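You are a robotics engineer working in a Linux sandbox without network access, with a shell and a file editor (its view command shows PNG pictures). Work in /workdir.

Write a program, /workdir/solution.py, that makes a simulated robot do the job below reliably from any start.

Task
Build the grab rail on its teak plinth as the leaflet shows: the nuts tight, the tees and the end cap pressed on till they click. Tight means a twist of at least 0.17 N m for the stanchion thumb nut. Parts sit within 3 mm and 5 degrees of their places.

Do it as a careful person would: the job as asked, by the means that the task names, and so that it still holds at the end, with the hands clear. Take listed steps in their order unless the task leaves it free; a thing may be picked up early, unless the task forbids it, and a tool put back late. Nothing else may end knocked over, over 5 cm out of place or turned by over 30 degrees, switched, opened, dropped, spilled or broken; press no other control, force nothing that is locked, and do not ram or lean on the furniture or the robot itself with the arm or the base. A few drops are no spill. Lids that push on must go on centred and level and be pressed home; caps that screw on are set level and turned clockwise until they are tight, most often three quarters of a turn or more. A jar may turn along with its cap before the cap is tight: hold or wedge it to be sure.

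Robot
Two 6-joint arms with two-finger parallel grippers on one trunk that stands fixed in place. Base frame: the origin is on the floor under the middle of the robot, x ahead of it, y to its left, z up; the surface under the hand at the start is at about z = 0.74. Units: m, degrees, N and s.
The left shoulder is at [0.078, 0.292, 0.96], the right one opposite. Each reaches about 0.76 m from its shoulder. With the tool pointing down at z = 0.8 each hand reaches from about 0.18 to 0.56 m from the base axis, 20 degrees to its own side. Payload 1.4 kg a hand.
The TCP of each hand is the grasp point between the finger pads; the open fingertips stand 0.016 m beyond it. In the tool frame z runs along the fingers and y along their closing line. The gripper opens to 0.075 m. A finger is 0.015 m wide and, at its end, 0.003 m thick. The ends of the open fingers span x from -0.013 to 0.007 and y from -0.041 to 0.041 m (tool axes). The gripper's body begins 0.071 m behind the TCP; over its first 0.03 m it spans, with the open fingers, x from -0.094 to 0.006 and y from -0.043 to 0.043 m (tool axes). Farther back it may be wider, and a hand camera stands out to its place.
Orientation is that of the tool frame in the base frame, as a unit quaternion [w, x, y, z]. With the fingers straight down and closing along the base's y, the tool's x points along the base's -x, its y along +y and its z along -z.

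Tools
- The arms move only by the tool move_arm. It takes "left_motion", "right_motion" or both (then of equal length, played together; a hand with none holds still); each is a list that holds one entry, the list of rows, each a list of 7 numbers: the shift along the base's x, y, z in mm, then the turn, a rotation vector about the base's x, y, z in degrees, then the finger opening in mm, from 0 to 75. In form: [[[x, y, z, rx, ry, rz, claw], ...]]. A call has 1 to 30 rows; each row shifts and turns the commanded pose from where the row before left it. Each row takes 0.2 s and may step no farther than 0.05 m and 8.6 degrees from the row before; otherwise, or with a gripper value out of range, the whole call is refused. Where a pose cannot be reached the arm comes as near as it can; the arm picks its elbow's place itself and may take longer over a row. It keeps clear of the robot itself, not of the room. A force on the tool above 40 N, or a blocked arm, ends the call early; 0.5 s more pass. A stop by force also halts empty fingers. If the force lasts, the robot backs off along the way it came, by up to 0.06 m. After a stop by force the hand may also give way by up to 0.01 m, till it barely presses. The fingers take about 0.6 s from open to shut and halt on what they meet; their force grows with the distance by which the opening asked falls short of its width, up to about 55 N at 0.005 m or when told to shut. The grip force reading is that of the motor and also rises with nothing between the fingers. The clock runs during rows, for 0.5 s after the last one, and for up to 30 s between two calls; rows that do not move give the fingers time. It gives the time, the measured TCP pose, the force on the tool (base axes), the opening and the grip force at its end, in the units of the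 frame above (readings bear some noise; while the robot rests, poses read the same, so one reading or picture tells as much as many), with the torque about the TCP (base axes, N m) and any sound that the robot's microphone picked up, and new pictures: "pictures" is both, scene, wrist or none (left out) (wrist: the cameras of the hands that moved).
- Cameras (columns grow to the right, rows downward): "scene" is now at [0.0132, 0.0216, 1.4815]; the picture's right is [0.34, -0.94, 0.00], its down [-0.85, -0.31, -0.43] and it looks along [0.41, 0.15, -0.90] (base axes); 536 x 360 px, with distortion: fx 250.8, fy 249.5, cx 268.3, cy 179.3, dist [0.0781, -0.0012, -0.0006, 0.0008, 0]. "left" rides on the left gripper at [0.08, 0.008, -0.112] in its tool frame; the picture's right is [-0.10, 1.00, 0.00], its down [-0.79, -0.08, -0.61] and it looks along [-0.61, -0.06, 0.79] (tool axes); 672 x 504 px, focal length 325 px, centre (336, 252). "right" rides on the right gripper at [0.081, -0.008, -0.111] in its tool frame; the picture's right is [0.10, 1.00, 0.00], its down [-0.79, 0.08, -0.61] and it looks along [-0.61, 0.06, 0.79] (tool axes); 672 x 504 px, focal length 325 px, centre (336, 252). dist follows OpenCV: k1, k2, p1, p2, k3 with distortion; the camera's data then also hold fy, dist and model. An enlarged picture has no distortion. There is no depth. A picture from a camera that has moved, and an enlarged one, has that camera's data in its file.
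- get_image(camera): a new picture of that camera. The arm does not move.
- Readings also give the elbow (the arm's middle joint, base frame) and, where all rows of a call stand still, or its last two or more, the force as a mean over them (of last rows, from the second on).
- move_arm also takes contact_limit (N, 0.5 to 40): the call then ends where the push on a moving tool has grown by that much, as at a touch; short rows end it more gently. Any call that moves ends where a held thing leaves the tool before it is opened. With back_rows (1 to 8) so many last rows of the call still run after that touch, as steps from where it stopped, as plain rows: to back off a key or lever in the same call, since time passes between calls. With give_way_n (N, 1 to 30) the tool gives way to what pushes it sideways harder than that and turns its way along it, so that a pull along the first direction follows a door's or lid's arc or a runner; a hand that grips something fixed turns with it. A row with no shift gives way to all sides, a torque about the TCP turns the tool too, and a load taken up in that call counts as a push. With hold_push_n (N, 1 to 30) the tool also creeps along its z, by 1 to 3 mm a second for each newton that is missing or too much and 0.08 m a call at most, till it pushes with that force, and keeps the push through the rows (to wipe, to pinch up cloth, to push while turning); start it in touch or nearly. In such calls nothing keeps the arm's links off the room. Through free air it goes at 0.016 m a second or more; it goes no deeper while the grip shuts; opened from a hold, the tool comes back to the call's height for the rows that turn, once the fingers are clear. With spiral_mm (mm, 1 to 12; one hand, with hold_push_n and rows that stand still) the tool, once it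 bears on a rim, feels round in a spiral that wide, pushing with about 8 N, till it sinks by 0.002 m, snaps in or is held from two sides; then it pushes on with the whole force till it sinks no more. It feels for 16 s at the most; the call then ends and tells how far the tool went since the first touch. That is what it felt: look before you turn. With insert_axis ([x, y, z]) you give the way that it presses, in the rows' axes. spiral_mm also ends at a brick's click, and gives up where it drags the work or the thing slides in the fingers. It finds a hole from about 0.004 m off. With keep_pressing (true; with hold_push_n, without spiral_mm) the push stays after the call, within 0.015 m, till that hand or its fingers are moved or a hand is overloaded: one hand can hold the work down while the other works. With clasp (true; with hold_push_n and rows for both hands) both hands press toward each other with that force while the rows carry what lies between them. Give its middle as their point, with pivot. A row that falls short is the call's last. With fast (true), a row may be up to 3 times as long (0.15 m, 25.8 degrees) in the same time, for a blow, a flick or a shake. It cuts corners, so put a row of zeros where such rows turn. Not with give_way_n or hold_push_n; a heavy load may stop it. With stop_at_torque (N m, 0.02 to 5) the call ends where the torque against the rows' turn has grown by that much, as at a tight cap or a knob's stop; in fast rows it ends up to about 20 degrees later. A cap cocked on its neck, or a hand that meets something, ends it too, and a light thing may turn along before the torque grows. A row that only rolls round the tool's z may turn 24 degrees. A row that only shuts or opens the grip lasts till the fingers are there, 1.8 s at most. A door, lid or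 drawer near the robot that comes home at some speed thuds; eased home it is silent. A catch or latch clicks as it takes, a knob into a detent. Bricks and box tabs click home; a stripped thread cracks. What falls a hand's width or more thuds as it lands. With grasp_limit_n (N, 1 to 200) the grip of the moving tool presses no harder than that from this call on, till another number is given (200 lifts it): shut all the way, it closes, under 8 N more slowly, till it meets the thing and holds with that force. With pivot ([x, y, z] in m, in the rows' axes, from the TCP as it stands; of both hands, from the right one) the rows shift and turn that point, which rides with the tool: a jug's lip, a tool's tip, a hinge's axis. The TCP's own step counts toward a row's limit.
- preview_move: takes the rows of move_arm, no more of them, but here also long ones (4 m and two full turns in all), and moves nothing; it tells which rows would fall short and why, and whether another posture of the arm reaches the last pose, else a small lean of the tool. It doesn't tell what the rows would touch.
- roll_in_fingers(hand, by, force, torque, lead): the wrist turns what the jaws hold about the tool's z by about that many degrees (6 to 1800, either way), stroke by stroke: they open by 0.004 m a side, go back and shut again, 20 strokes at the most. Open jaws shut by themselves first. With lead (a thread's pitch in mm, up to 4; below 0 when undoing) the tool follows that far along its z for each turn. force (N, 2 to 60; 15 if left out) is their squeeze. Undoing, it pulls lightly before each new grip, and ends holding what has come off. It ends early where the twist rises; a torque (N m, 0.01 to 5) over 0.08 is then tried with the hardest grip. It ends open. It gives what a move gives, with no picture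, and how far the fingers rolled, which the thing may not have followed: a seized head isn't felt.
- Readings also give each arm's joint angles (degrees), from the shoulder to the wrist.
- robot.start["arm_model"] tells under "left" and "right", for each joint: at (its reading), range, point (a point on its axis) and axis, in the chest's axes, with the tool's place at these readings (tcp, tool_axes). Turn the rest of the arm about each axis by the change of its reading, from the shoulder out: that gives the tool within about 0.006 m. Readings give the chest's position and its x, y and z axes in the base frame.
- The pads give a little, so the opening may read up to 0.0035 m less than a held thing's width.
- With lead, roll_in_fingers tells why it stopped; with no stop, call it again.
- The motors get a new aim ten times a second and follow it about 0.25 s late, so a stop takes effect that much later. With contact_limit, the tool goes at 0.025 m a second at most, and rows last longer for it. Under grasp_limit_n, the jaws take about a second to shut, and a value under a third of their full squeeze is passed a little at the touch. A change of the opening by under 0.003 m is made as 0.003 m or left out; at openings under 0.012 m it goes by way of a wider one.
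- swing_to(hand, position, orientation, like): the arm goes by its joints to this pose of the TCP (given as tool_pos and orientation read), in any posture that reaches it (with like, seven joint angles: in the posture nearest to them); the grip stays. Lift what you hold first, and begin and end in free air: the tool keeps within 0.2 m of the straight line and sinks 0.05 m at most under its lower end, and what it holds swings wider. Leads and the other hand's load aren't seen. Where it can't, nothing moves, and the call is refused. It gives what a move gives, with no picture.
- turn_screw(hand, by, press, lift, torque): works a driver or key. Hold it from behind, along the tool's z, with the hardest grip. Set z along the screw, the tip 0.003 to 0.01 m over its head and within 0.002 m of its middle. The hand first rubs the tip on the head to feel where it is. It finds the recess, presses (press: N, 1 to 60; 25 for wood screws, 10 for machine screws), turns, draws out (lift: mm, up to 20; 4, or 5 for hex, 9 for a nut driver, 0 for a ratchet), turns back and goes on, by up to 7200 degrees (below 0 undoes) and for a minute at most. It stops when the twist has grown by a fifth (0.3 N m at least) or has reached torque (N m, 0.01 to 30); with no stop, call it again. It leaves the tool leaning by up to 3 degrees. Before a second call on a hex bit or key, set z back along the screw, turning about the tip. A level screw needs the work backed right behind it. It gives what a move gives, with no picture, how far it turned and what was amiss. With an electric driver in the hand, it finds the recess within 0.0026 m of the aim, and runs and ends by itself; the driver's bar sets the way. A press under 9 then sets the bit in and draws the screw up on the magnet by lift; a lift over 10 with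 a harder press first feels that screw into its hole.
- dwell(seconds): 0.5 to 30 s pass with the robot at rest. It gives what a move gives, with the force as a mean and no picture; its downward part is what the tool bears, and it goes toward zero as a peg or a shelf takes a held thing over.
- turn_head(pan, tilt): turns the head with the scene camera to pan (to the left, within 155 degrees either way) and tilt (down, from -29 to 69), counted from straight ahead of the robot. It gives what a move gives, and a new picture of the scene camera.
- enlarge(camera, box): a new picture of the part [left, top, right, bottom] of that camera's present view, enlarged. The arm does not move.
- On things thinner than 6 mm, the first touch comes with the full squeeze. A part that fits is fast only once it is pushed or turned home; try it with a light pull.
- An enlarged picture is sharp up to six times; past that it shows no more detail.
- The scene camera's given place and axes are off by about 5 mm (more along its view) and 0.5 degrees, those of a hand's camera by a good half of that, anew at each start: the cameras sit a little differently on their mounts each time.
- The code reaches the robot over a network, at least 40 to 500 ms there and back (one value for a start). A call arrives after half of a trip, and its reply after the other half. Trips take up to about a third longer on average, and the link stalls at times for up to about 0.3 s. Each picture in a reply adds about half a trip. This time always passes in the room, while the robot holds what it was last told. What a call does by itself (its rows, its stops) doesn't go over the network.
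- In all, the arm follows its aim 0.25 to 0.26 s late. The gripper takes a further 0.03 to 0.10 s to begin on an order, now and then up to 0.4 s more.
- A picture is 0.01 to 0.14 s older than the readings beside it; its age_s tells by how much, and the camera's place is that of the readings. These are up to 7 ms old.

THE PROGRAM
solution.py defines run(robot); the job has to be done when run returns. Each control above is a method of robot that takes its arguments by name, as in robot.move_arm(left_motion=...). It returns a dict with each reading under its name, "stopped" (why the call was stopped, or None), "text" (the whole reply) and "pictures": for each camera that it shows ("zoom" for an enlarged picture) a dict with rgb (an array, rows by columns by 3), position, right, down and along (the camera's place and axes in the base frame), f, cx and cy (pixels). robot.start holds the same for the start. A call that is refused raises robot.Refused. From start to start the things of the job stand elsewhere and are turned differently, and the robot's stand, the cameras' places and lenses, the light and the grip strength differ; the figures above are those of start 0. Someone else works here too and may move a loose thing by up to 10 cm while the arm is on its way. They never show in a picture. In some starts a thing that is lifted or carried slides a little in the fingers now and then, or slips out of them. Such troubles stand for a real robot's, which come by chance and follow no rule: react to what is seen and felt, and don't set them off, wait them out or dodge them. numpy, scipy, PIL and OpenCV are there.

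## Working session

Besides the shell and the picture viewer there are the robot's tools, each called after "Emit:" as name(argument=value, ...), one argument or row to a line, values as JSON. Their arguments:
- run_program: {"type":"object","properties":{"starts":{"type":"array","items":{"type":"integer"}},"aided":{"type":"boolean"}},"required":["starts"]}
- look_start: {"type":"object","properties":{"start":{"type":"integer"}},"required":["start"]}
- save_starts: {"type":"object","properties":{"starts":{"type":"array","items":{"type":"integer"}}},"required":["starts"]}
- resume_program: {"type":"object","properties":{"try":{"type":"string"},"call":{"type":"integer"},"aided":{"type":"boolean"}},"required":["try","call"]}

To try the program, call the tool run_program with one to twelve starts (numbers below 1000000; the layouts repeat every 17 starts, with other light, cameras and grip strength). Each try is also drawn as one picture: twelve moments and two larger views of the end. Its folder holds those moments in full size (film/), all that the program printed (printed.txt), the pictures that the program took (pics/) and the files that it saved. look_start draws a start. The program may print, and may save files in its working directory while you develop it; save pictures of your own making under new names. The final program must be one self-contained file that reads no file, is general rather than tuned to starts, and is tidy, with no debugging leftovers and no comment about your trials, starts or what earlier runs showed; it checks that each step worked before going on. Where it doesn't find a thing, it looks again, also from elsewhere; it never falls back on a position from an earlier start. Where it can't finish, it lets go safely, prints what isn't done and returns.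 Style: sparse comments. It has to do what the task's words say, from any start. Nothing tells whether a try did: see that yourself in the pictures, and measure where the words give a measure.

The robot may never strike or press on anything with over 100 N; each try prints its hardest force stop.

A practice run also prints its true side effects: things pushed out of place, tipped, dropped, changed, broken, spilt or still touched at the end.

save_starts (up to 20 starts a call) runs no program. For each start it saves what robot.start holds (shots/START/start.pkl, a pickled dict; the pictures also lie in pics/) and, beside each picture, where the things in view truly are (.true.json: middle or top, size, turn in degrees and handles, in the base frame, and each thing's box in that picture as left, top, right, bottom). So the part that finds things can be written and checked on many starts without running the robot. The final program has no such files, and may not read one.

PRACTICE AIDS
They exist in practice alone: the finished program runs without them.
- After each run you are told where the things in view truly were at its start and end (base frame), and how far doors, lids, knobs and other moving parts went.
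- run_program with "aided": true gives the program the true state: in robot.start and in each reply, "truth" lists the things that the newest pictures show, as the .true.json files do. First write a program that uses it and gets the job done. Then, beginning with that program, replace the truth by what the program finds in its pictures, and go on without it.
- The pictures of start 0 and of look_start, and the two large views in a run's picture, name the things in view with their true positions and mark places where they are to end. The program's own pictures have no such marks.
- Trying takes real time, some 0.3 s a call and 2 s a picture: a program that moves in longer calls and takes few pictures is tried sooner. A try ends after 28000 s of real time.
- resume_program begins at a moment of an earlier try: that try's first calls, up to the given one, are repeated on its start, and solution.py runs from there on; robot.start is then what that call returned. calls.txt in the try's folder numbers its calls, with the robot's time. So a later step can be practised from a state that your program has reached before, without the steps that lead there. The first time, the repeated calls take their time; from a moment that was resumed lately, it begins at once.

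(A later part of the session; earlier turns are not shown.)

```bash
cd /workdir; cat src/d_arm.py; cat src/e_world.py
```

```text
# ---------------------------------------------------------------- arms

JOINTS = [0, 1, 3, 4, 5, 6]
UPRIGHT = np.array([0, 0, 90, 90, 90, 0]) * DEG
STIFFNESS = np.array([80, 80, 80, 20, 15, 15])
DEAD_BAND = np.array([0.24, 0.6, 0.42, 0.37, 0.44, 0.34]) * DEG
# Calibration of an arm: joint offsets, joint play, sag under load, camera mount, arm base.
CALIBRATION = np.r_[[0] * 6, np.array([0.2, 0.1, 0.1, 0.1, 0.12, 0.14]) * DEG, np.array([0.03, 0.03, 0.4]) * DEG, [0] * 12]
CALIBRATION_SPREAD = np.r_[[2 * DEG] * 6, [0.08 * DEG] * 6, np.array([0.06, 0.06, 0.3]) * DEG,
                           [2.5 * MM] * 3, [0.3 * DEG] * 3, [1.5 * MM] * 3, [0.2 * DEG] * 3]


def from_quaternion(w, x, y, z):
    return Rotation.from_quat([x, y, z, w]).as_matrix()


class Arm:
    """Kinematics of one arm. Joint angles are those that the motors read; poses are true ones."""

    def __init__(self, name, start):
        model, chest = start['arm_model'][name], np.array(start['chest position'])
        self.name = name
        self.limits = np.radians(model['range'])[JOINTS].T
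        self.set_zero(np.radians(model['at'])[JOINTS], np.array(model['axis'])[JOINTS], np.array(model['point'])[JOINTS] + chest,
                      pose(model['tcp'] + chest, Rotation.from_matrix(np.array(model['tool_axes']).T).as_matrix()))
        self.mount = inv(self.home) @ View(start['pictures'][name]).pose
        self.q = self.zero
        home, axes, points = self.chain(UPRIGHT)
        self.set_zero(UPRIGHT, axes, points, home)
        self.calibration = CALIBRATION.copy()
        self.hold()
        self.motion, self.sides, self.lag, self.run_ups = np.zeros(6), np.ones(6), np.zeros(6), 0
        self.claw, self.width = 75.0, start[name + '_width'] / MM
        self.force, self.torque = np.zeros(3), np.zeros(3)
        self.load, self.busy = None, False

    def hold(self):
        """Takes the present pose for the commanded one, which is about right after a stop."""
        self.aim, self.command, self.in_step = self.q.copy(), self.chain(self.q)[0], False

    def set_zero(self, zero, axes, points, home):
        self.zero, self.axes, self.points, self.home = zero, axes / np.linalg.norm(axes, axis=1)[:, None], points, home
        self.screws = np.zeros((6, 4, 4))
        for screw, axis, point in zip(self.screws, self.axes, points):
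            screw[:3, :3], screw[:3, 3] = np.cross(np.eye(3), axis), np.cross(point, axis)
        self.wrist = np.r_[points[5, :2], points[4, 2]]

    def chain(self, q):
        """Tool pose, joint axes and joint points of an ideal arm."""
        angle = (q - self.zero)[..., None, None]
        steps = np.eye(4) + np.sin(angle) * self.screws + (1 - np.cos(angle)) * (self.screws @ self.screws)
        for i in range(1, 6):
            steps[..., i, :, :] = steps[..., i - 1, :, :] @ steps[..., i, :, :]
        axes = (steps[..., :3, :3] @ self.axes[..., None])[..., 0]
        points = (steps[..., :3, :3] @ self.points[..., None])[..., 0] + steps[..., :3, 3]
        return steps[..., 5, :, :] @ self.home, axes, points

    def jacobian(self, q, point):
        _, axes, points = self.chain(q)
        return np.vstack([np.cross(axes, point - points).T, axes.T])

    def bend(self, q, motion, calibration):
        """True minus read joint angles."""
        T, axes, points = self.chain(q + calibration[:6])
        masses = [(1.3, (points[..., 1, :] + points[..., 2, :]) / 2), (1.0, (points[..., 2, :] + points[..., 3, :]) / 2),
                  (0.45, points[..., 4, :]), (0.4, points[..., 5, :]), (0.6, points[..., 5, :] + 0.04 * T[..., :3, 2])]
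        torque = np.zeros(q.shape)
        for last, (mass, centre) in enumerate(masses, 2):
            arm = centre[..., None, :] - points
            torque[..., :last] += 9.8 * mass * (axes[..., 1] * arm[..., 0] - axes[..., 0] * arm[..., 1])[..., :last]
        sag = np.r_[0, calibration[12:15], calibration[14], 0]
        return calibration[:6] + calibration[6:12] * np.clip(torque / 0.12 - motion, -1, 1) + sag * torque

    def true_chain(self, q, motion=0.0, calibration=None):
        calibration = self.calibration if calibration is None else calibration
        T, _, points = self.chain(q + self.bend(q, motion, calibration))
        base = shift(*self.points[0]) @ twist(calibration[21:]) @ shift(*-self.points[0])
        return base @ T, apply(base, points)

    def tool(self):
        return self.true_chain(self.q, self.motion)[0]

    def camera_mount(self, calibration=None):
        return self.mount @ twist((self.calibration if calibration is None else calibration)[15:21])

    def camera(self, calibration=None):
        return self.true_chain(self.q, self.motion, calibration)[0] @ self.camera_mount(calibration)

    def solve(self, T, motion=0.0):
        """Joint angles for tool poses; NaN where the arm is too short."""
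        T = shift(*self.points[0]) @ inv(twist(self.calibration[21:])) @ shift(*-self.points[0]) @ T @ inv(self.home)
        wrist = T[..., :3, :3] @ self.wrist + T[..., :3, 3] - self.points[0]
        azimuth = np.arctan2(wrist[..., 1], wrist[..., 0])
        rows = (T[..., 0, :3] + 1j * T[..., 1, :3]) * np.exp(-1j * azimuth)[..., None]
        R = np.stack([rows.real, rows.imag, T[..., 2, :3]], -2)
        pitch, lean = np.arctan2(R[..., 0, 2], R[..., 2, 2]), -np.arcsin(np.clip(R[..., 1, 2], -1, 1))
        roll = np.arctan2(R[..., 1, 0], R[..., 1, 1])
        # In the arm's plane, points are complex numbers: height + i * reach.
        shoulder, elbow, knuckle, end = ((p - self.points[0]) @ (1j, 0, 1) for p in (*self.points[1:4], self.wrist))
        span = wrist[..., 2] + 1j * np.hypot(wrist[..., 0], wrist[..., 1]) - (end - knuckle) * np.exp(1j * pitch) - shoulder
        upper, fore = elbow - shoulder, knuckle - elbow
        cosine = (abs(span) ** 2 - abs(upper) ** 2 - abs(fore) ** 2) / (2 * abs(upper) * abs(fore))
        fold = np.arccos(np.where(abs(cosine) < 1, cosine, np.nan)) - np.angle(fore / upper)
        lift = np.angle(span * np.conj(upper + fore * np.exp(1j * fold)))
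        q = UPRIGHT + np.stack([azimuth * self.axes[0, 2], lift, fold, wrap(pitch - lift - fold, 2 * math.pi),
                                lean * self.axes[4, 0], roll * self.axes[5, 2]], -1)
        return q - self.bend(q - self.calibration[:6], motion, self.calibration)

    def room(self, q):
        """Degrees left to the nearest joint limit or to a stretched elbow."""
        low = np.r_[self.limits[0, :2], 17 * DEG, self.limits[0, 3:]]
        return np.nan_to_num(np.minimum(q - low, self.limits[1] - q).min(-1) / DEG, nan=-99)

    def read(self, reply):
        q = np.radians(reply[self.name + '_joint angles'])[JOINTS]
        T = self.chain(q)[0]
        weight = np.repeat([1 / (0.1 * MM), 1 / (0.04 * DEG)], 3)
        J = self.jacobian(q, T[:3, 3]) * weight[:, None]
        error = gap(T, pose(reply[self.name + '_tool_pos'], from_quaternion(*reply[self.name + '_orientation']))) * weight
        self.follow(q + np.linalg.solve(J.T @ J + np.eye(6) / (0.03 * DEG) ** 2, J.T @ error))
        self.width = reply[self.name + '_width'] / MM
        self.force, self.torque = np.array(reply[self.name + '_ft_force']), np.array(reply[self.name + '_ft_torque'])

    def follow(self, q):
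        """Keeps track of the side of its play on which each joint lies."""
        self.motion = np.clip(self.motion + (q - self.q) / np.maximum(self.calibration[6:12], 0.05 * DEG), -1, 1)
        self.q = q

    def middle(self):
        """The angles that give the present pose with each joint in the middle of its play."""
        return self.q + self.bend(self.q, self.motion, self.calibration) - self.bend(self.q, 0.0, self.calibration)

    def lead(self, path):
        """Aims that make the joints follow a path, in spite of friction and play."""
        side, last, sides = np.zeros(6), self.middle(), []
        for q in path:
            side = np.where(np.abs(q - last) > 0.04 * DEG, np.sign(q - last), side)
            last = np.where(np.abs(q - last) > 0.04 * DEG, q, last)
            sides.append(side)
        sides = np.array(sides)
        return np.where(sides == 0, self.q + np.clip(self.aim - self.q, -DEAD_BAND, DEAD_BAND), self.aims(path, sides))

    def aims(self, q, sides):
        return q + self.bend(q, 0.0, self.calibration) - self.bend(q, sides, self.calibration) + sides * DEAD_BAND

    def steps(self, waypoints, length, angle):
        """Joint waypoints cut into steps of at most this many mm and degrees."""
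        path = []
        for a, b in zip(waypoints[:-1], waypoints[1:]):
            T = self.chain(np.linspace(a, b, 9))[0]
            moves = np.array([gap(A, B) for A, B in zip(T[:-1], T[1:])])
            count = max(8 * np.linalg.norm(moves[:, :3], axis=1).max() / (length * MM),
                        8 * np.linalg.norm(moves[:, 3:], axis=1).max() / (angle * DEG), np.abs(b - a).max() / (1.6 * angle * DEG))
            path += list(np.linspace(a, b, math.ceil(count + 1e-6) + 1)[1:])


class Body:
    """The calls to the robot, with both arms' readings and commanded poses kept up to date."""

    def __init__(self, robot):
        self.robot = robot
        self.arms = self.left, self.right = Arm('left', robot.start), Arm('right', robot.start)
        self.heard = ''
        self.heed(robot.start)

    def heed(self, reply):
        for arm in self.arms:
            arm.read(reply)
        self.heard += ' '.join(line for line in reply['text'].splitlines() if line.startswith(('sound', 'heard')))
        return reply

    def rows(self, arm, aims):
        """Rows in whole tenths of a mm, as the robot takes them, and the commanded pose that they end at."""
        command, rows = arm.command, []
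        for T, opening in zip(arm.chain(aims[:, :6])[0], aims[:, 6]):
            step = gap(command, T) / UNITS
            rows.append([*step[:3].round(1), *step[3:].round(2), opening])
            command = moved(command, rows[-1][:6] * UNITS)
        return np.array(rows), command

    def fit_rows(self, aims, stride):
        """Gives the arms' rows an opening, makes them equal in number, and splits those that are too long."""
        count = max(map(len, aims.values()))
        aims = {arm: np.vstack([rows] + [rows[-1]] * (count - len(rows))) for arm, rows in aims.items()}
        aims = {arm: rows if rows.shape[1] > 6 else np.c_[rows, [arm.claw] * count] for arm, rows in aims.items()}
        rows = np.array([self.rows(arm, rows)[0] for arm, rows in aims.items()]) / stride
        size = np.maximum(np.linalg.norm(rows[..., :3], axis=-1) / 48, np.linalg.norm(rows[..., 3:6], axis=-1) / 8.3).max(0)
        at = np.concatenate([k + np.linspace(0, 1, int(n) + 2)[1:] for k, n in enumerate(size)])
        return {arm: np.array([np.interp(at, np.arange(count + 1), column) for column in np.vstack([[*arm.aim, rows[0, 6]], rows]).T]).T
                for arm, rows in aims.items()}, len(at)

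    def play(self, aims, **options):
        """Sends each arm's rows of aims (six angles, perhaps an opening); raises Stopped if the robot ends the call early."""
        aims, count = self.fit_rows(aims, 3 if options.get('fast') else 1)
        for first in range(0, count, 30):
            part = {arm: rows[first:first + 30] for arm, rows in aims.items()}
            sent = {arm: self.rows(arm, rows) for arm, rows in part.items()}
            reply = self.robot.move_arm(**{arm.name + '_motion': [rows.tolist()] for arm, (rows, _) in sent.items()}, **options)
            for arm, rows in part.items():
                arm.claw = rows[-1, 6]
                if not reply['stopped']:
                    for aim in rows[:-1, :6] if np.abs(rows[:, :6] - arm.q).max() > 3 * DEG else []:
                        arm.follow(aim)
                    arm.aim, arm.command = rows[-1, :6], sent[arm][1]
            self.heed(reply)
            if reply['stopped']:
                for arm in part:
                    arm.hold()
                raise Stopped(reply['stopped'])
        return reply

    def regain_step(self, arm):
        """Makes the commanded pose known again."""
        arm.hold()
        x, y, z, w = Rotation.from_matrix(arm.command[:3, :3]).as_quat()
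        self.heed(self.robot.swing_to(hand=arm.name, position=arm.command[:3, 3].tolist(), orientation=[w, x, y, z]))
        arm.in_step = True

    def follow(self, arm, waypoints, length=42, angle=7, rest=0):
        path = arm.steps([arm.middle(), *waypoints], length, angle)
        aims = arm.lead(path)
        return self.play({arm: np.vstack([aims] + [aims[-1]] * rest)})

    def look(self, arm):
        view = View(self.robot.get_image(camera=arm.name)['pictures'][arm.name])
        T = view.pose @ inv(arm.mount)
        now = arm.chain(arm.q)[0]
        J = arm.jacobian(arm.q, now[:3, 3])
        arm.follow(arm.q + np.linalg.solve(J.T @ J + 1e-4 * np.eye(6), J.T @ gap(now, T)))
        view.pose = arm.camera()
        return view


# ---------------------------------------------------------------- the things and the room

class Kind:
    """A sort of thing: the ways it can lie, and where fingers may pinch it.

    rests: (pose on a level top, period of its turn there). pinches: (point, axis, width, place between the fingers);
    the fingers close along that axis or, on a round thing, across it."""

    def __init__(self, name, shape, rests, pinches=(), round_=False, squeeze=200, bias=0.15):
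        self.name, self.shape, self.rests, self.pinches = name, shape, rests, pinches
        self.round, self.squeeze, self.bias = round_, squeeze, bias


def lying(height, axis, degrees):
    return shift(z=height * MM) @ turn(axis, degrees)


FLAT = np.eye(4)
KINDS = {kind.name: kind for kind in [
    Kind('plinth', PLINTH, [(FLAT, 180)]),
    Kind('rest', REST, [(FLAT, 180)]),
    Kind('leaflet', LEAFLET, [(FLAT, 180)]),
    Kind('pad', PAD, [(FLAT, 180)], [((x, 0, 4), EY, 42, (0, 13)) for x in (0, -14, 14, -28, 28)]),
    Kind('stanchion', STANCHION, [(FLAT, 180)], [((0, 0, 48), EZ, 22, (-2, 2))], True),
    Kind('nut', NUT, [(FLAT, 0)], [((0, 0, 9), EZ, 24.4, (0, 10))], True),
    Kind('tee', TEE, [(lying(15, EY, 90), 360), (lying(35, EY, 0), 180)], [((0, 0, 0), EY, 40, (-3, 3)), ((0, 0, -10), EZ, 50, (-3, 3))]),
    Kind('cap', CAP, [(FLAT, 0)], [((0, 0, 9), EZ, 29, (-1, 10))], True, 40),
    Kind('grip', GRIP, [(lying(16, EY, 0), 180)], [((0, y, 0), EY, 32, (-2, 5)) for y in (-25, -12, -36, 0, 12, 25, 36)], True, 20),
    Kind('tube', TUBE, [(lying(12.5, EX, 0.7), 360)], [((0, y, 0), EY, 22, (-2, 7)) for y in (-112, -100, -124, -88, -136, -76, -64)], True, bias=0.5),
]}


class Thing:
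    """A thing on the table, in a hand (grip: its pose in the tool frame) or on the plinth (seat: its pose there)."""

    def __init__(self, name, T):
        self.name, self.kind, self.shape = name, KINDS[name], KINDS[name].shape
        self.pose, self.grip, self.seat, self.share = T, None, None, 0.0

    @property
    def middle(self):
        return apply(self.pose, self.shape.middle)


class Grasp:
    """A tool pose in a thing's frame."""

    def __init__(self, tool, width, cost):
        self.tool, self.width, self.cost = tool, width, cost
        self.opening = min(75, width + 15)


def pointing(closing, pitch=0.0):
    """Tool orientation with the fingers closing along a level line; pitch leans the hand toward its camera's side."""
    return turn(EZ, heading(closing) - 90) @ turn(EY, 180 - pitch)


def grasps(kind, T, pitches=range(-40, 56, 5)):
    """The ways to pinch a thing that lies at T. The fingers close level, or rolled a little about a lying round thing."""
    floor = apply(T, kind.shape.points)[:, 2].min()
    found = []
    for rank, (point, axis, width, (x, z)) in enumerate(kind.pinches):
        axis = T[:3, :3] @ axis
        if kind.round and abs(axis[2]) > 0.95:
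            lines = [(rot(EZ * a * DEG) @ EY, 0) for a in range(0, 360, 10)]
        elif abs(axis[2]) > 0.3:
            lines = []
        elif kind.round:
            lines = [(side * np.cross(axis, EZ), roll) for side in SIDES for roll in range(-30, 31, 10)]
        else:
            lines = [(side * axis, 0) for side in SIDES]
        for (line, roll), pitch in itertools.product(lines, pitches):
            tool = shift(*apply(T, np.multiply(point, MM))) @ turn(axis, roll) @ pointing(line, pitch) @ shift(-x * MM, 0, -z * MM)
            tool[2, 3] += max(0, floor + 1.8 * MM - apply(tool, FINGERTIPS)[:, 2].min())
            found.append(Grasp(inv(T) @ tool, width, (pitch / 25) ** 2 + (roll / 15) ** 2 + kind.bias * rank))
    return found


def hand_parts(arm, claw):
    """The shapes of a hand and their poses in its tool frame."""
    return ([(shape, shift(y=side * claw / 2 * MM)) for shape, side in zip(FINGERS, SIDES)]
            + [(PALM, FLAT), (LENS, arm.mount)])


def link_points(points):
    elbow, knuckle = points[..., 2:3, :], points[..., 3:4, :]
    return np.concatenate([elbow + (knuckle - elbow) * np.linspace(0, 1, 5)[:, None],
                           (points[..., 1:2, :] + elbow) / 2, points[..., 4:6, :]], -2)


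class World:
    def __init__(self, arms):
        self.arms, self.things, self.clutter = arms, [], []
        self.corner = np.array([0.22, 0.34])

    def all(self, name):
        return [thing for thing in self.things if thing.name == name]

    @property
    def plinth(self):
        return self.all('plinth')[0]

    def mounted(self):
        return [thing for thing in self.things if thing.seat is not None]

    def settle(self):
        """Moves what is mounted with the plinth, and what is held with its hand."""
        for thing in self.mounted():
            thing.pose = self.plinth.pose @ thing.seat
        for arm in self.arms:
            if arm.load:
                arm.load.pose = arm.tool() @ arm.load.grip

    def obstacles(self, arm, skip=(), alone=False):
        """Shapes, poses and the room to leave round them."""
        self.settle()
        found = [(ROBOT_PLATE, FLAT, 6 * MM), (ROBOT_MAST, FLAT, 6 * MM), (STAIR, shift(*self.corner, TABLE), 12 * MM)]
        found += [(thing.shape, thing.pose, 10 * MM if thing.name == 'leaflet' else 0.0)
                  for thing in self.things if thing is not arm.load and thing not in skip]
        found += [(shape, FLAT, 3 * MM) for shape in self.clutter]
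        for other in self.arms:
            if other is not arm and not alone:
                found += self.arm_shapes(other, other.q, other.claw)
        return found

    def arm_shapes(self, arm, q, claw):
        tool, points = arm.true_chain(q)
        return ([(shape, tool @ T, 6 * MM) for shape, T in hand_parts(arm, claw)]
                + [(BALL, pose(point), 0.0) for point in link_points(points)])

    def clearance(self, arm, q, claw, obstacles, load=None, most=30 * MM):
        """For rows of joint angles, the least distance from the arm and its load (shape, grip) to anything."""
        tool, points = arm.true_chain(np.atleast_2d(q))
        parts = hand_parts(arm, claw) + ([load] if load else [])
        skin = np.vstack([apply(T, shape.skin) for shape, T in parts])
        links = link_points(points)
        P = np.concatenate([skin @ tool[:, :3, :3].transpose(0, 2, 1) + tool[:, None, :3, 3], links], 1)
        radius = np.concatenate([np.full(len(shape.skin), 3 * MM if shape in (PALM, LENS) else 0) for shape, _ in parts]
                                + [np.full(links.shape[1], 48 * MM)])
        least = np.minimum(P[..., 2] - TABLE - radius, most)
        low, high = P.min(1), P.max(1)
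        for shape, T, room in obstacles:
            corners = apply(T, box(*zip(shape.low / MM, shape.high / MM)))
            a, b = corners.min(0) - room - most, corners.max(0) + room + most
            rows = np.flatnonzero(np.all((high > a - 48 * MM) & (low < b + 48 * MM), 1))
            row, column = np.nonzero(np.all((P[rows] + radius[:, None] > a) & (P[rows] - radius[:, None] < b), -1))
            if len(row):
                row = rows[row]
                near = apply(inv(T), P[row, column])
                distance = np.min([solid.distance(near) for solid in shape.solids], 0) - room - radius[column]
                least[row, column] = np.minimum(least[row, column], distance)
        # The robot keeps its hands off its own plate by the poses that it reads.
        read, skin = arm.chain(np.atleast_2d(q))[0], np.vstack([apply(arm.mount, LENS.points), PALM.skin[::3]])
        plate = ROBOT_PLATE.solids[0].distance(skin @ read[:, :3, :3].transpose(0, 2, 1) + read[:, None, :3, 3])
        return np.minimum(least.min(1), plate.min(1) - 4 * MM)

    def route(self, arm, goal, margin=14 * MM):
        """Joint waypoints to the goal that keep clear of everything, as low as that allows."""
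        start, obstacles = arm.middle(), self.obstacles(arm)
        load = (arm.load.shape, arm.load.grip) if arm.load else None
        claw = arm.width if arm.load else max(arm.claw, arm.width)
        ends = self.clearance(arm, [start, goal], claw, obstacles, load) - 1.5 * MM

        def raised(q, height):
            up = arm.solve(shift(z=height) @ arm.true_chain(q)[0])
            return np.clip(up if up[2] > 20 * DEG else q - np.eye(6)[1] * height / 0.6, arm.limits[0] + 4 * DEG, arm.limits[1] - 4 * DEG)

        def detours():
            yield []
            for height in np.array([25, 50, 75, 105, 140, 190]) * MM:
                level = max(arm.true_chain(q)[0][2, 3] for q in (start, goal))
                rise = [level + height - arm.true_chain(q)[0][2, 3] - 25 * MM for q in (start, goal)]
                yield [raised(q, h) for q, h in zip((start, goal), rise) if h > 5 * MM]
            random = np.random.default_rng(0)
            for trial in range(400):
                up = [raised(q, random.uniform(0, 0.1)) for q in (start, goal)]
                via = (up[0] + up[1]) / 2 + (np.array([0, -12, -5, 0, 0, 0]) + random.normal(size=6) * (10 + trial / 10)) * DEG
                yield [q for q in (up[0], via, up[1]) if arm.room(q) > 2]

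        for detour in detours():
            waypoints = [start, *detour, goal]
            if np.isnan(waypoints).any():
                continue
            path = np.vstack([start, arm.steps(waypoints, 14, 4)])
            run = np.r_[0, np.cumsum(np.linalg.norm(np.diff(arm.chain(path)[0][:, :3, 3], axis=0), axis=1))]
            need = np.minimum(margin, np.minimum(ends[0] + 0.2 * run, ends[1] + 0.2 * (run[-1] - run)))
            if all((self.clearance(arm, path[k::4], claw, obstacles, load) >= need[k::4]).all() for k in (2, 0, 1, 3) if len(path) > k):
                return waypoints[1:]
        if margin > 6 * MM:
            return self.route(arm, goal, 5 * MM)
        raise Failed(f'no clear way for the {arm.name} arm')
```

Emit:
resume_program(
  try="036_start1",
  call=629,
  aided=true,
)

```text
start 1: the program crashed; ended at 1385 s after 20 calls; force stops 0; side effects: wj rail is still touched; picture: runs/037_start1/film.png
truly, at the start (base frame, m): teak plinth middle [0.355, 0.025, 0.763], turned -90.0 degrees; stanchion pad middle [0.345, 0.222, 0.744], turned -91.0 degrees; rail stanchion middle [0.341, 0.292, 0.773], turned -84.0 degrees; stanchion pad middle [0.324, -0.204, 0.744], turned -103.0 degrees; rail stanchion middle [0.338, -0.282, 0.773], turned -93.0 degrees; leather grip middle [0.532, 0.015, 0.769], turned 176.0 degrees; grab rail tube middle [0.475, 0.027, 0.764], turned 176.0 degrees; tee fitting middle [0.57, 0.338, 0.755], turned 41.0 degrees; tee fitting middle [0.445, -0.162, 0.755], turned -105.0 degrees; stanchion thumb nut middle [0.445, 0.344, 0.747], turned -58.0 degrees; stanchion thumb nut middle [0.653, 0.214, 0.747], turned -174.0 degrees; stanchion thumb nut middle [0.565, -0.311, 0.747], turned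 158.0 degrees; stanchion thumb nut middle [0.548, -0.124, 0.747], turned -65.0 degrees; rail end cap middle [0.442, -0.264, 0.753], turned 65.0 degrees; tube rest middle [0.504, 0.017, 0.755], turned -94.0 degrees; teal vinyl pleat middle [0.29, -0.418, 0.756], turned 0.0 degrees
truly, at the end (base frame, m): teak plinth middle [0.355, 0.025, 0.763], turned -90.0 degrees; stanchion pad middle [0.354, 0.125, 0.767], turned -90.0 degrees; rail stanchion middle [0.354, 0.125, 0.804], turned -90.0 degrees; stanchion pad middle [0.354, -0.074, 0.767], turned -90.0 degrees; rail stanchion middle [0.354, -0.074, 0.804], turned -90.0 degrees; leather grip middle [0.532, 0.015, 0.769], turned 176.0 degrees; grab rail tube middle [0.346, 0.325, 0.847], turned 7.0 degrees; tee fitting middle [0.354, 0.125, 0.842], turned 90.0 degrees; tee fitting middle [0.355, -0.073, 0.842], turned 91.0 degrees; stanchion thumb nut middle [0.405, 0.125, 0.782], turned -111.0 degrees; stanchion thumb nut middle [0.305, 0.125, 0.782], turned 137.0 degrees; stanchion thumb nut middle [0.405, -0.075, 0.782], turned -137.0 degrees; stanchion thumb nut middle [0.305, -0.075, 0.782], turned -77.0 degrees; rail end cap middle [0.442, -0.264, 0.753], turned 65.0 degrees; tube rest middle [0.503, 0.017, 0.755], turned -94.0 degrees; grab rail leaflet middle [0.693, -0.063, 0.873], turned -90.0 degrees
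Traceback (most recent call last):
  File "solution.py", line 5, in run
    h.start_tube(); h.left.busy=True; checkpoint(h,'started')
    ~~~~~~~~~~~~^^
  File "/workdir/src/k_rail.py", line 35, in start_tube
    self.measure(arm, eye=eye)
    ~~~~~~~~~~~~^^^^^^^^^^^^^^
  File "/workdir/dev/harness.py", line 63, in _m
    v=_measure(h,arm,*a,**k); P=nearest_truth(h.world.plinth)
  File "/workdir/src/g_hands.py", line 240, in measure
    raise Missing(f'the {arm.load.name} is not in the fingers as it should be')
<run_path>.Missing: the tube is not in the fingers as it should be
```

```bash
cd /workdir; cat src/f_sight.py; cat dev/harness.py; ls runs/037_start1 runs/037_start1/fits; cat runs/037_start1/notes.txt
```

```text
# ---------------------------------------------------------------- seeing with the hands

def spread(shift_mm, height_mm, tilt_deg, turn_deg):
    return np.array([shift_mm * MM, shift_mm * MM, height_mm * MM, tilt_deg * DEG, tilt_deg * DEG, turn_deg * DEG])


def level_frame(T, shape):
    """A frame in a thing's middle with the base's axes."""
    return pose(apply(T, shape.middle))


def turned(T, shape, degrees):
    middle = level_frame(T, shape)
    return middle @ turn(EZ, degrees) @ inv(middle) @ T


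def resting(kind, T):
    """The way of lying that is nearest to a pose, and the period of its turn."""
    return max(kind.rests, key=lambda rest: rest[0][2, :3] @ T[2, :3])


class Calibrator:
    """A Kalman filter over both arms' calibration and the plinth's place, fed with views of the plinth."""

    def __init__(self, arms):
        self.arms, self.views = arms, {arm: 0 for arm in arms}
        self.place = np.zeros(3)
        self.covariance = np.diag(np.r_[CALIBRATION_SPREAD, CALIBRATION_SPREAD, 0, 0, 0] ** 2)

    def forget_place(self, T, shift_mm, turn_deg):
        self.place = np.r_[T[:2, 3], heading(T[:3, 0]) * DEG]
        self.covariance[-3:], self.covariance[:, -3:] = 0, 0
        self.loosen(shift_mm, turn_deg)

    def loosen(self, shift_mm, turn_deg):
        self.covariance[-3:, -3:] += np.diag(np.array([shift_mm * MM, shift_mm * MM, turn_deg * DEG]) ** 2)

    def update(self, arm, fit):
        """Takes in a view; gives the plinth's most likely pose in that camera."""
        size = len(CALIBRATION)
        own = np.r_[np.arange(size) + size * self.arms.index(arm), -3, -2, -1]
        prior = np.r_[self.arms[0].calibration, self.arms[1].calibration, self.place]

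        def error(x):
            E = inv(fit.seen) @ inv(arm.camera(x[:size])) @ pose((*x[-3:-1], TABLE), rot(EZ * x[-1]))
            return np.r_[E[:3, 3], rotvec(E[:3, :3])]

        state = prior
        for _ in range(3 if self.views[arm] < 3 else 1):
            e = error(state[own])
            H = np.zeros((6, len(prior)))
            H[:, own] = np.array([(error(state[own] + d) - e) / 1e-5 for d in np.eye(len(own)) * 1e-5]).T
            joints = H[:, own[:6]]
            noise = fit.covariance + joints @ joints.T * (0.08 * DEG) ** 2 + np.diag(spread(0.4, 0.4, 0.12, 0.08) ** 2)
            surprise = -e - H @ (prior - state)
            if self.views[arm] >= 3 and surprise @ np.linalg.solve(H @ self.covariance @ H.T + noise, surprise) > 30:
                self.loosen(50, 20)
                noise = 4 * noise
            total = H @ self.covariance @ H.T + noise
            gain = np.linalg.solve(total, H @ self.covariance).T
            state = prior + gain @ surprise
        self.covariance = self.covariance - gain @ H @ self.covariance
        self.arms[0].calibration, self.arms[1].calibration, self.place = state[:size], state[size:-3], state[-3:]
        self.views[arm] += 1
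        return fit.seen @ twist(-fit.covariance @ np.linalg.solve(total, surprise))

    def plinth(self):
        return pose((*self.place[:2], TABLE), rot(EZ * self.place[2]))


class Sight:
    """Measures things in the hand cameras' pictures."""

    def __init__(self, body, world):
        self.body, self.world, self.calibrator = body, world, Calibrator(body.arms)

    def blockers(self, skip):
        self.world.settle()
        found = [(thing.shape, thing.pose, (-0.5 if thing.name in ('plinth', 'rest') or thing.seat is not None else 1.5) * MM)
                 for thing in self.world.things if thing not in skip]
        for arm in self.body.arms:
            found += [(shape, arm.tool() @ T, 2 * MM) for shape, T in hand_parts(arm, arm.width)[:3]]
        return found + [(ROBOT_PLATE, FLAT, 5 * MM)]

    def plinth(self, arm, view, reach=0.0):
        """Measures the plinth with all that is mounted on it; searches for it first if reach is given."""
        plinth, mounted = self.world.plinth, self.world.mounted()
        blockers, frame = self.blockers([plinth, *mounted]), self.calibrator.plinth()
        parts = [(PLINTH, FLAT)] + [(thing.shape, thing.seat) for thing in mounted]
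        rough = self.calibrator.views[arm] < 3
        if reach:
            turns = np.arange(-2, 2.1) * 2.5 if reach < 0.04 else np.arange(-10, 10.1) * 2.5
            frame = slide(view, PLINTH, [frame @ turn(EZ, a) for a in turns], reach, blockers)[0][1]
        fit = Fit(view, frame, parts, spread(15, 10, 3, 4) if rough else spread(6, 2.5, 0.6, 2),
                  (25, 16, 10, 6, 4, 2.5, 1.5, 1) if rough else (8, 4, 2.5, 1.5, 1) if reach else (5, 3, 1.5, 1), blockers)
        if fit.share < (0.42 if fit.count > 120 else 0.5) or fit.count < 30:
            return False
        seen = self.calibrator.update(arm, fit)
        view.pose = arm.camera()
        plinth.pose = view.pose @ seen
        self.world.settle()
        return True

    def loose(self, view, thing, reach, turn_deg):
        """Measures a thing that lies about where it is thought to."""
        blockers, period = self.blockers([thing]), resting(thing.kind, thing.pose)[1]
        step = min(10, 2.5 * MM / thing.shape.radius / DEG)
        count = int(min(turn_deg, period / 2) / step)
        poses, fits = [turned(thing.pose, thing.shape, step * k) for k in range(-count, count + 1)], []
        for shape in (NUT, NUT.plain) if thing.name == 'nut' else (thing.shape,):
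            for _, T in slide(view, shape, poses, reach, blockers)[:2]:
                frame = level_frame(T, shape)
                fit = Fit(view, frame, [(shape, inv(frame) @ T)], spread(4, 1.5, 0.4, 6 if period else 1e-3), (3, 2, 1.2, 0.8), blockers)
                fits.append((fit.share, fit.count, fit.pose @ inv(frame) @ T))
        share, count, T = max(fits, key=lambda item: item[0])
        if share < 0.4 or count < 12:
            return False
        thing.pose = T
        return True

    def seated(self, view, thing, offsets=((0, 0, 0),)):
        """Measures a mounted thing, trying these offsets (mm) from its seat; gives its pose on the plinth, or None."""
        shape, blockers, plinth = thing.shape, self.blockers([thing]), self.world.plinth.pose
        fits = []
        for offset in offsets:
            T = plinth @ shift(*np.multiply(offset, MM)) @ thing.seat
            frame = level_frame(T, shape)
            fit = Fit(view, frame, [(shape, inv(frame) @ T)], spread(0.8, 2, 1, 1e-3 if thing.name == 'nut' else 3), (2.5, 1.5, 0.8), blockers)
            fits.append((fit.share, fit.count, inv(plinth) @ fit.pose @ inv(frame) @ T))
        share, count, T = max(fits, key=lambda item: item[0])
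        return T if share > 0.5 and count > 8 else None

    def held(self, arm, view):
        """Measures how a thing sits in the fingers, where it may have slid or turned."""
        thing, tool = arm.load, arm.tool()
        frame, blockers = tool @ shift(z=6 * MM), self.blockers([thing])
        part = [(thing.shape, inv(frame) @ tool @ thing.grip)]
        small = thing.shape.radius < 30 * MM
        spreads = np.array([3 * MM, 1.5 * MM, 1.5 * MM, 0.7 * DEG, (1 if small else 2.5) * DEG, (0.5 if small else 2) * DEG])
        fit = Fit(view, frame, part, spreads, (3, 1.5, 0.8), blockers)
        if fit.share < thing.share - 0.06:
            slips = [shift(x * MM, 0, z * MM) @ turn(EY, tip) for x, z, tip in itertools.product((-5, 0, 5), (0, 5, 10), (0, -9, 9))]
            for slip in slips[::3] if small else slips:
                other = Fit(view, frame @ slip, part, spreads * (1, 1, 2, 1, 2, 2), (6, 4, 2.5, 1.5, 0.8), blockers)
                fit = other if other.share > fit.share + 0.04 and other.count > 0.7 * fit.count else fit
                if fit.share > thing.share:
                    break
        if fit.share < 0.5 or fit.count < 8:
            return False
        thing.grip, thing.share = inv(tool) @ fit.pose @ part[0][1], fit.share
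        self.world.settle()
        return True

    def watched(self, arm, view):
        """Measures the tube in one hand from the side, in a picture of the other."""
        tube, tool = arm.load, arm.tool()
        frame, blockers = pose(tool[:3, 3]), self.blockers([tube])
        part = [(tube.shape, inv(frame) @ tool @ tube.grip)]
        spreads = np.array([1.5 * MM, 3 * MM, 2 * MM, 1.5 * DEG, 0.01 * DEG, 0.3 * DEG])
        fits = [Fit(view, frame @ shift(z=z * MM) @ turn(EX, tip), part, spreads, (3, 2, 1.2, 0.8), blockers)
                for z, tip in ((0, 0), (4, 0), (-4, 0), (0, 2.5), (0, -2.5))]
        fit = max(fits, key=lambda fit: fit.share + 0.03 * (fit is fits[0]))
        if fit.share < 0.45 or fit.count < 12:
            return False
        tube.grip = inv(tool) @ fit.pose @ part[0][1]
        self.world.settle()
        return True

    def in_tees(self, view, tube):
        """Measures how far the tube has been pushed in."""
        blockers, plinth = self.blockers([tube]), self.world.plinth.pose
        fits = [Fit(view, tube.pose @ shift(0, y * MM, 0), [(TUBE, FLAT)], np.array([1.5 * MM, 4 * MM, 2 * MM, 0.7 * DEG, 1e-4, 0.5 * DEG]),
                    (4, 2.5, 1.5, 0.8), blockers) for y in (0, -7, 7)]
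        fit = max(fits, key=lambda fit: fit.share + 0.02 * (fit is fits[0]))
        if fit.share < 0.45 or fit.count < 12:
            return False
        tube.seat, tube.pose = inv(plinth) @ fit.pose, fit.pose
        return True
# dev only: loaded after the sources; truth-based survey, notes, fit pictures, checkpoints
import pickle,os,time,json
from PIL import Image
np.set_printoptions(precision=1,suppress=True,linewidth=200)
NAMES={'teak plinth':'plinth','stanchion pad':'pad','rail stanchion':'stanchion','stanchion thumb nut':'nut','tee fitting':'tee','rail end cap':'cap','leather grip':'grip','grab rail tube':'tube','tube rest':'rest','grab rail leaflet':'leaflet'}
def truth_pose(t):
    n=NAMES[t['name']]; c=np.array(t['centre']); sh=KINDS[n].shape
    if n in('tube','grip'): R=turn(EZ,t['yaw']+180)
    elif n=='tee' and t['tilt']>45: R=turn(EZ,t['yaw']-90)@turn(EY,90)
    else: R=turn(EZ,wrap(t['yaw']+90,180))
    return pose(c-R[:3,:3]@sh.middle,R[:3,:3])
class Spy:
    def __init__(s,r): s.r=r; s.start=r.start; s.Refused=r.Refused; s.n=0; s.t=0; s.truth=[]; s.texts=[]
    def __getattr__(s,k):
        f=getattr(s.r,k)
        def g(**a):
            r=f(**a); s.n+=1; s.t=r.get('time',s.t); s.truth=r.get('truth',s.truth); s.last=r
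            extra=[l for l in r['text'].split('\n') if l and not l.startswith(('time','left','right','chest','head','picture'))]
            if extra and k not in('get_image','enlarge'): note('REPLY',k,' | '.join(extra)[:300])
            return r
        return g
SPY=None; LOG=open('notes.txt','w')
def note(*a): print(f'[{SPY.n} {SPY.t:.0f}s]',*a,file=LOG,flush=True)
_Fit=Fit; os.makedirs('fits',exist_ok=True); _last=[None,None,0]
class Fit(_Fit):
    def __init__(s,view,frame,parts,spread,reaches,blockers=()):
        super().__init__(view,frame,parts,spread,reaches,blockers)
        if _last[0] is not view: _last[0]=view; _last[1]=view.rgb.astype(np.uint8).copy(); _last[2]=SPY.n
        uv=view.project(apply(s.seen,s.points)); e=s.errors(s.x)
        for p,ee,ww in zip(uv,e,s.weight):
            cv2.circle(_last[1],tuple((p*16).astype(int)),16,(0,255,0) if ww>.3 and abs(ee)<2*s.scale else (255,0,255),-1,cv2.LINE_AA,4)
        Image.fromarray(_last[1]).save(f'fits/{_last[2]:04d}.jpg',quality=88)
        name=[k.name for k in KINDS.values() if k.shape is parts[0][0]]
        note('   fit',*name,'share %.2f n %.0f'%(s.share,s.count),s.x[:3]/MM,s.x[3:]/DEG)
def truth_survey(h):
    r=h.robot.turn_head(pan=5,tilt=58); T={}
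    for t in h.robot.start.get('truth',[])+r['truth']: T[t['name'],tuple(np.round(t['centre'],2))]=t
    h.world.things=[Thing(NAMES[t['name']],truth_pose(t)) for t in T.values() if t['name'] in NAMES]
    for t in T.values():
        if t['name'].startswith(('teal','blue')):
            c=np.array(t['centre'])[:2]-(.085*t['name'].startswith('blue'),0); h.world.corner=c-(.07,-.813)
            h.world.clutter=[Shape([Solid(box((c[0]/MM-35,c[0]/MM+205),(c[1]/MM-88,c[1]/MM+88),(740,778)))])]
    if not h.world.all('rest'): h.world.things.append(Thing('rest',h.world.all('grip')[0].pose@shift(-.029,0,-.029)))
    if not h.world.all('leaflet'): h.world.things.append(Thing('leaflet',h.world.all('rest')[0].pose@shift(.2,.04,0)))
    note('things',[t.name for t in h.world.things],h.world.corner*1e3)
    h.sight.calibrator.forget_place(h.world.plinth.pose,8,1)
def checkpoint(h,name):
    robot,h.robot=h.robot,None
    import copyreg
    ids={id(v):k for k,v in globals().items() if isinstance(v,(Shape,type))}; ids.update({id(v):'KINDS:'+k for k,v in KINDS.items()})
    class P(pickle.Pickler):
        def persistent_id(s,o): return ids.get(id(o))
    P(open(f'ck_{name}.pkl','wb')).dump((SPY.n,h)); h.robot=robot; note('CHECKPOINT',name,SPY.n)
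def restore(path,robot):
    class U(pickle.Unpickler):
        def persistent_load(s,k): return KINDS[k[6:]] if k.startswith('KINDS:') else globals()[k]
    n,h=U(open(path,'rb')).load(); h.robot=robot; robot.n=n; return h
def nearest_truth(thing):
    c=[t for t in SPY.truth if NAMES.get(t['name'])==thing.name]
    return min(c,key=lambda t:norm(t['centre']-thing.middle)) if c else None
_measure=Hands.measure
def _m(h,arm,*a,**k):
    v=_measure(h,arm,*a,**k); P=nearest_truth(h.world.plinth)
    if P:
        ep=h.world.plinth.middle-P['centre']; t=arm.load and nearest_truth(arm.load)
        if t: e=arm.load.middle-t['centre']; note('   TRUTH',arm.name,arm.load.name,'rel',(e-ep)/MM,'plinth',ep/MM,'yaw %.0f'%heading(-arm.tool()[:3,0]))
    return v
Hands.measure=_m
def nut_truth(n):
    t=nearest_truth(n); return t and ('%.1f'%((t['centre'][2]-TABLE)/MM),t['yaw'])
def resurvey(h):
    for a in h.arms: h.park(a)
    r=h.robot.turn_head(pan=5,tilt=58); w=h.world; keep=[t for t in w.things if t.seat is not None or t.name=='plinth']
    new=[Thing(NAMES[t['name']],truth_pose(t)) for t in r['truth'] if t['name'] in NAMES]
    new=[t for t in new if not any(k.name==t.name and norm(k.middle-t.middle)<(.2 if t.name=='plinth' else .015) for k in keep)]
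    for n in('rest','leaflet'):
        if not any(t.name==n for t in new): new+=w.all(n)
    w.things=keep+new; note('things',[t.name for t in new])
LAG=open('lag.txt','w')
def lag_log(arm,k): print(arm.name[0],arm.load.name if arm.load else '-',arm.run_ups,*np.round(np.r_[arm.q/DEG,arm.sides,(arm.aim-arm.q)/DEG],3),file=LAG,flush=True)
def boot(robot,pattern):
    global SPY
    SPY=robot=Spy(robot); s=os.getcwd().split('start')[-1]
    return restore('/workdir/runs/'+pattern%s,robot)
def rel_truth(h,thing):
    t=nearest_truth(thing); P=nearest_truth(h.world.plinth)
    return t and P and ((np.array(t['centre'])-P['centre'])/MM,t['yaw'],t.get('tilt'))
_restore=restore
def restore(path,robot):
    h=_restore(path,robot)
    for a in h.arms: a.__dict__.setdefault('busy',False)
    for t in h.world.all('tee'):
        if t.seat is not None: t.seat[2,3]=RAIL_HEIGHT*MM
    return h
runs/037_start1:
calls.txt
film
film.png
fits
lag.txt
notes.txt
pics
printed.txt
solution.py

runs/037_start1/fits:
0632.jpg
0634.jpg
0636.jpg
0638.jpg
0640.jpg
0645.jpg
0647.jpg
0649.jpg
[632 1354s]    fit tube share 0.84 n 75 [-0.3  1.   0.9] [ 0.1 -0.   0.4]
[632 1354s]    fit tube share 0.83 n 74 [-0.5  3.6  0.5] [ 0.2 -0.  -0.6]
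[634 1356s]    fit tube share 0.77 n 70 [-1.1  0.3  0.7] [0.  0.  0.1]
[634 1356s]    fit tube share 0.44 n 40 [0.2 0.3 0. ] [ 0.  -0.  -0.8]
[635 1360s]    run 1 [-0.4 -0.   0.9] [ 0.  5. 11. 25. 13. 21.]
[636 1360s]    fit tube share 0.85 n 81 [-0.3  0.   0.1] [-0.  0.  1.]
[636 1360s]    fit tube share 0.85 n 81 [-0.3  0.   0.1] [-0.  0.  0.]
[637 1363s]    run 2 [-0.8  1.5 -1.6] [  6.  16. -70. -43. -10. -24.]
[638 1363s]    fit tube share 0.82 n 79 [-0.4  0.   0.1] [-0.  0.  0.]
[638 1363s]    fit tube share 0.82 n 79 [-0.4  0.   0.1] [-0.  0.  1.]
[639 1366s]    run 3 [-0.   0.8  0.5] [ 11.  17. -20.  -2.  15.  18.]
[640 1366s]    fit tube share 0.84 n 83 [-0.2 -0.   0.4] [ 0. -0. -0.]
[640 1366s]    fit tube share 0.83 n 82 [-0.3 -0.   0.4] [ 0. -0.  1.]
[641 1370s]    run 4 [-0.2  0.3 -1.6] [  1.  -9. -20. -27.  -1. -12.]
[642 1372s] pick tube [ 0.  -1.3  2.1] [-1.2  1.1  1.4] [ 37.7  64.7  51.2  58.9  85.6 -57.7]
[645 1375s]    fit tube share 0.63 n 46 [-0.7  0.  -1.1] [-0.   3.  -0.2]
[645 1375s]    fit tube share 0.85 n 58 [ 0.  -2.   1.2] [ 0.  -3.1 -0. ]
[647 1380s]    fit tube share 0.86 n 62 [0.2 2.4 2.2] [-0.  -2.4 -0.4]
[649 1384s]    fit plinth share 0.75 n 580 [ 3.8  0.5 -2. ] [ 0.5  0.7 -0. ]
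[649 1384s]    fit tube share 0.30 n 18 [-0.  -0.  -0.2] [ 0.3  0.  -0. ]
[649 1384s]    fit tube share 0.17 n 9 [-0.2 -0.1 -0.6] [ 0.2  0.  -0. ]
[649 1384s]    fit tube share 0.23 n 14 [0.1 0.  0.4] [ 0.6 -0.  -0. ]
[649 1384s]    fit tube share 0.37 n 23 [0.3 0.  0.3] [ 0.1 -0.   0. ]
[649 1384s]    fit tube share 0.20 n 12 [-0.1 -0.  -0.3] [ 0.1  0.  -0. ]
```

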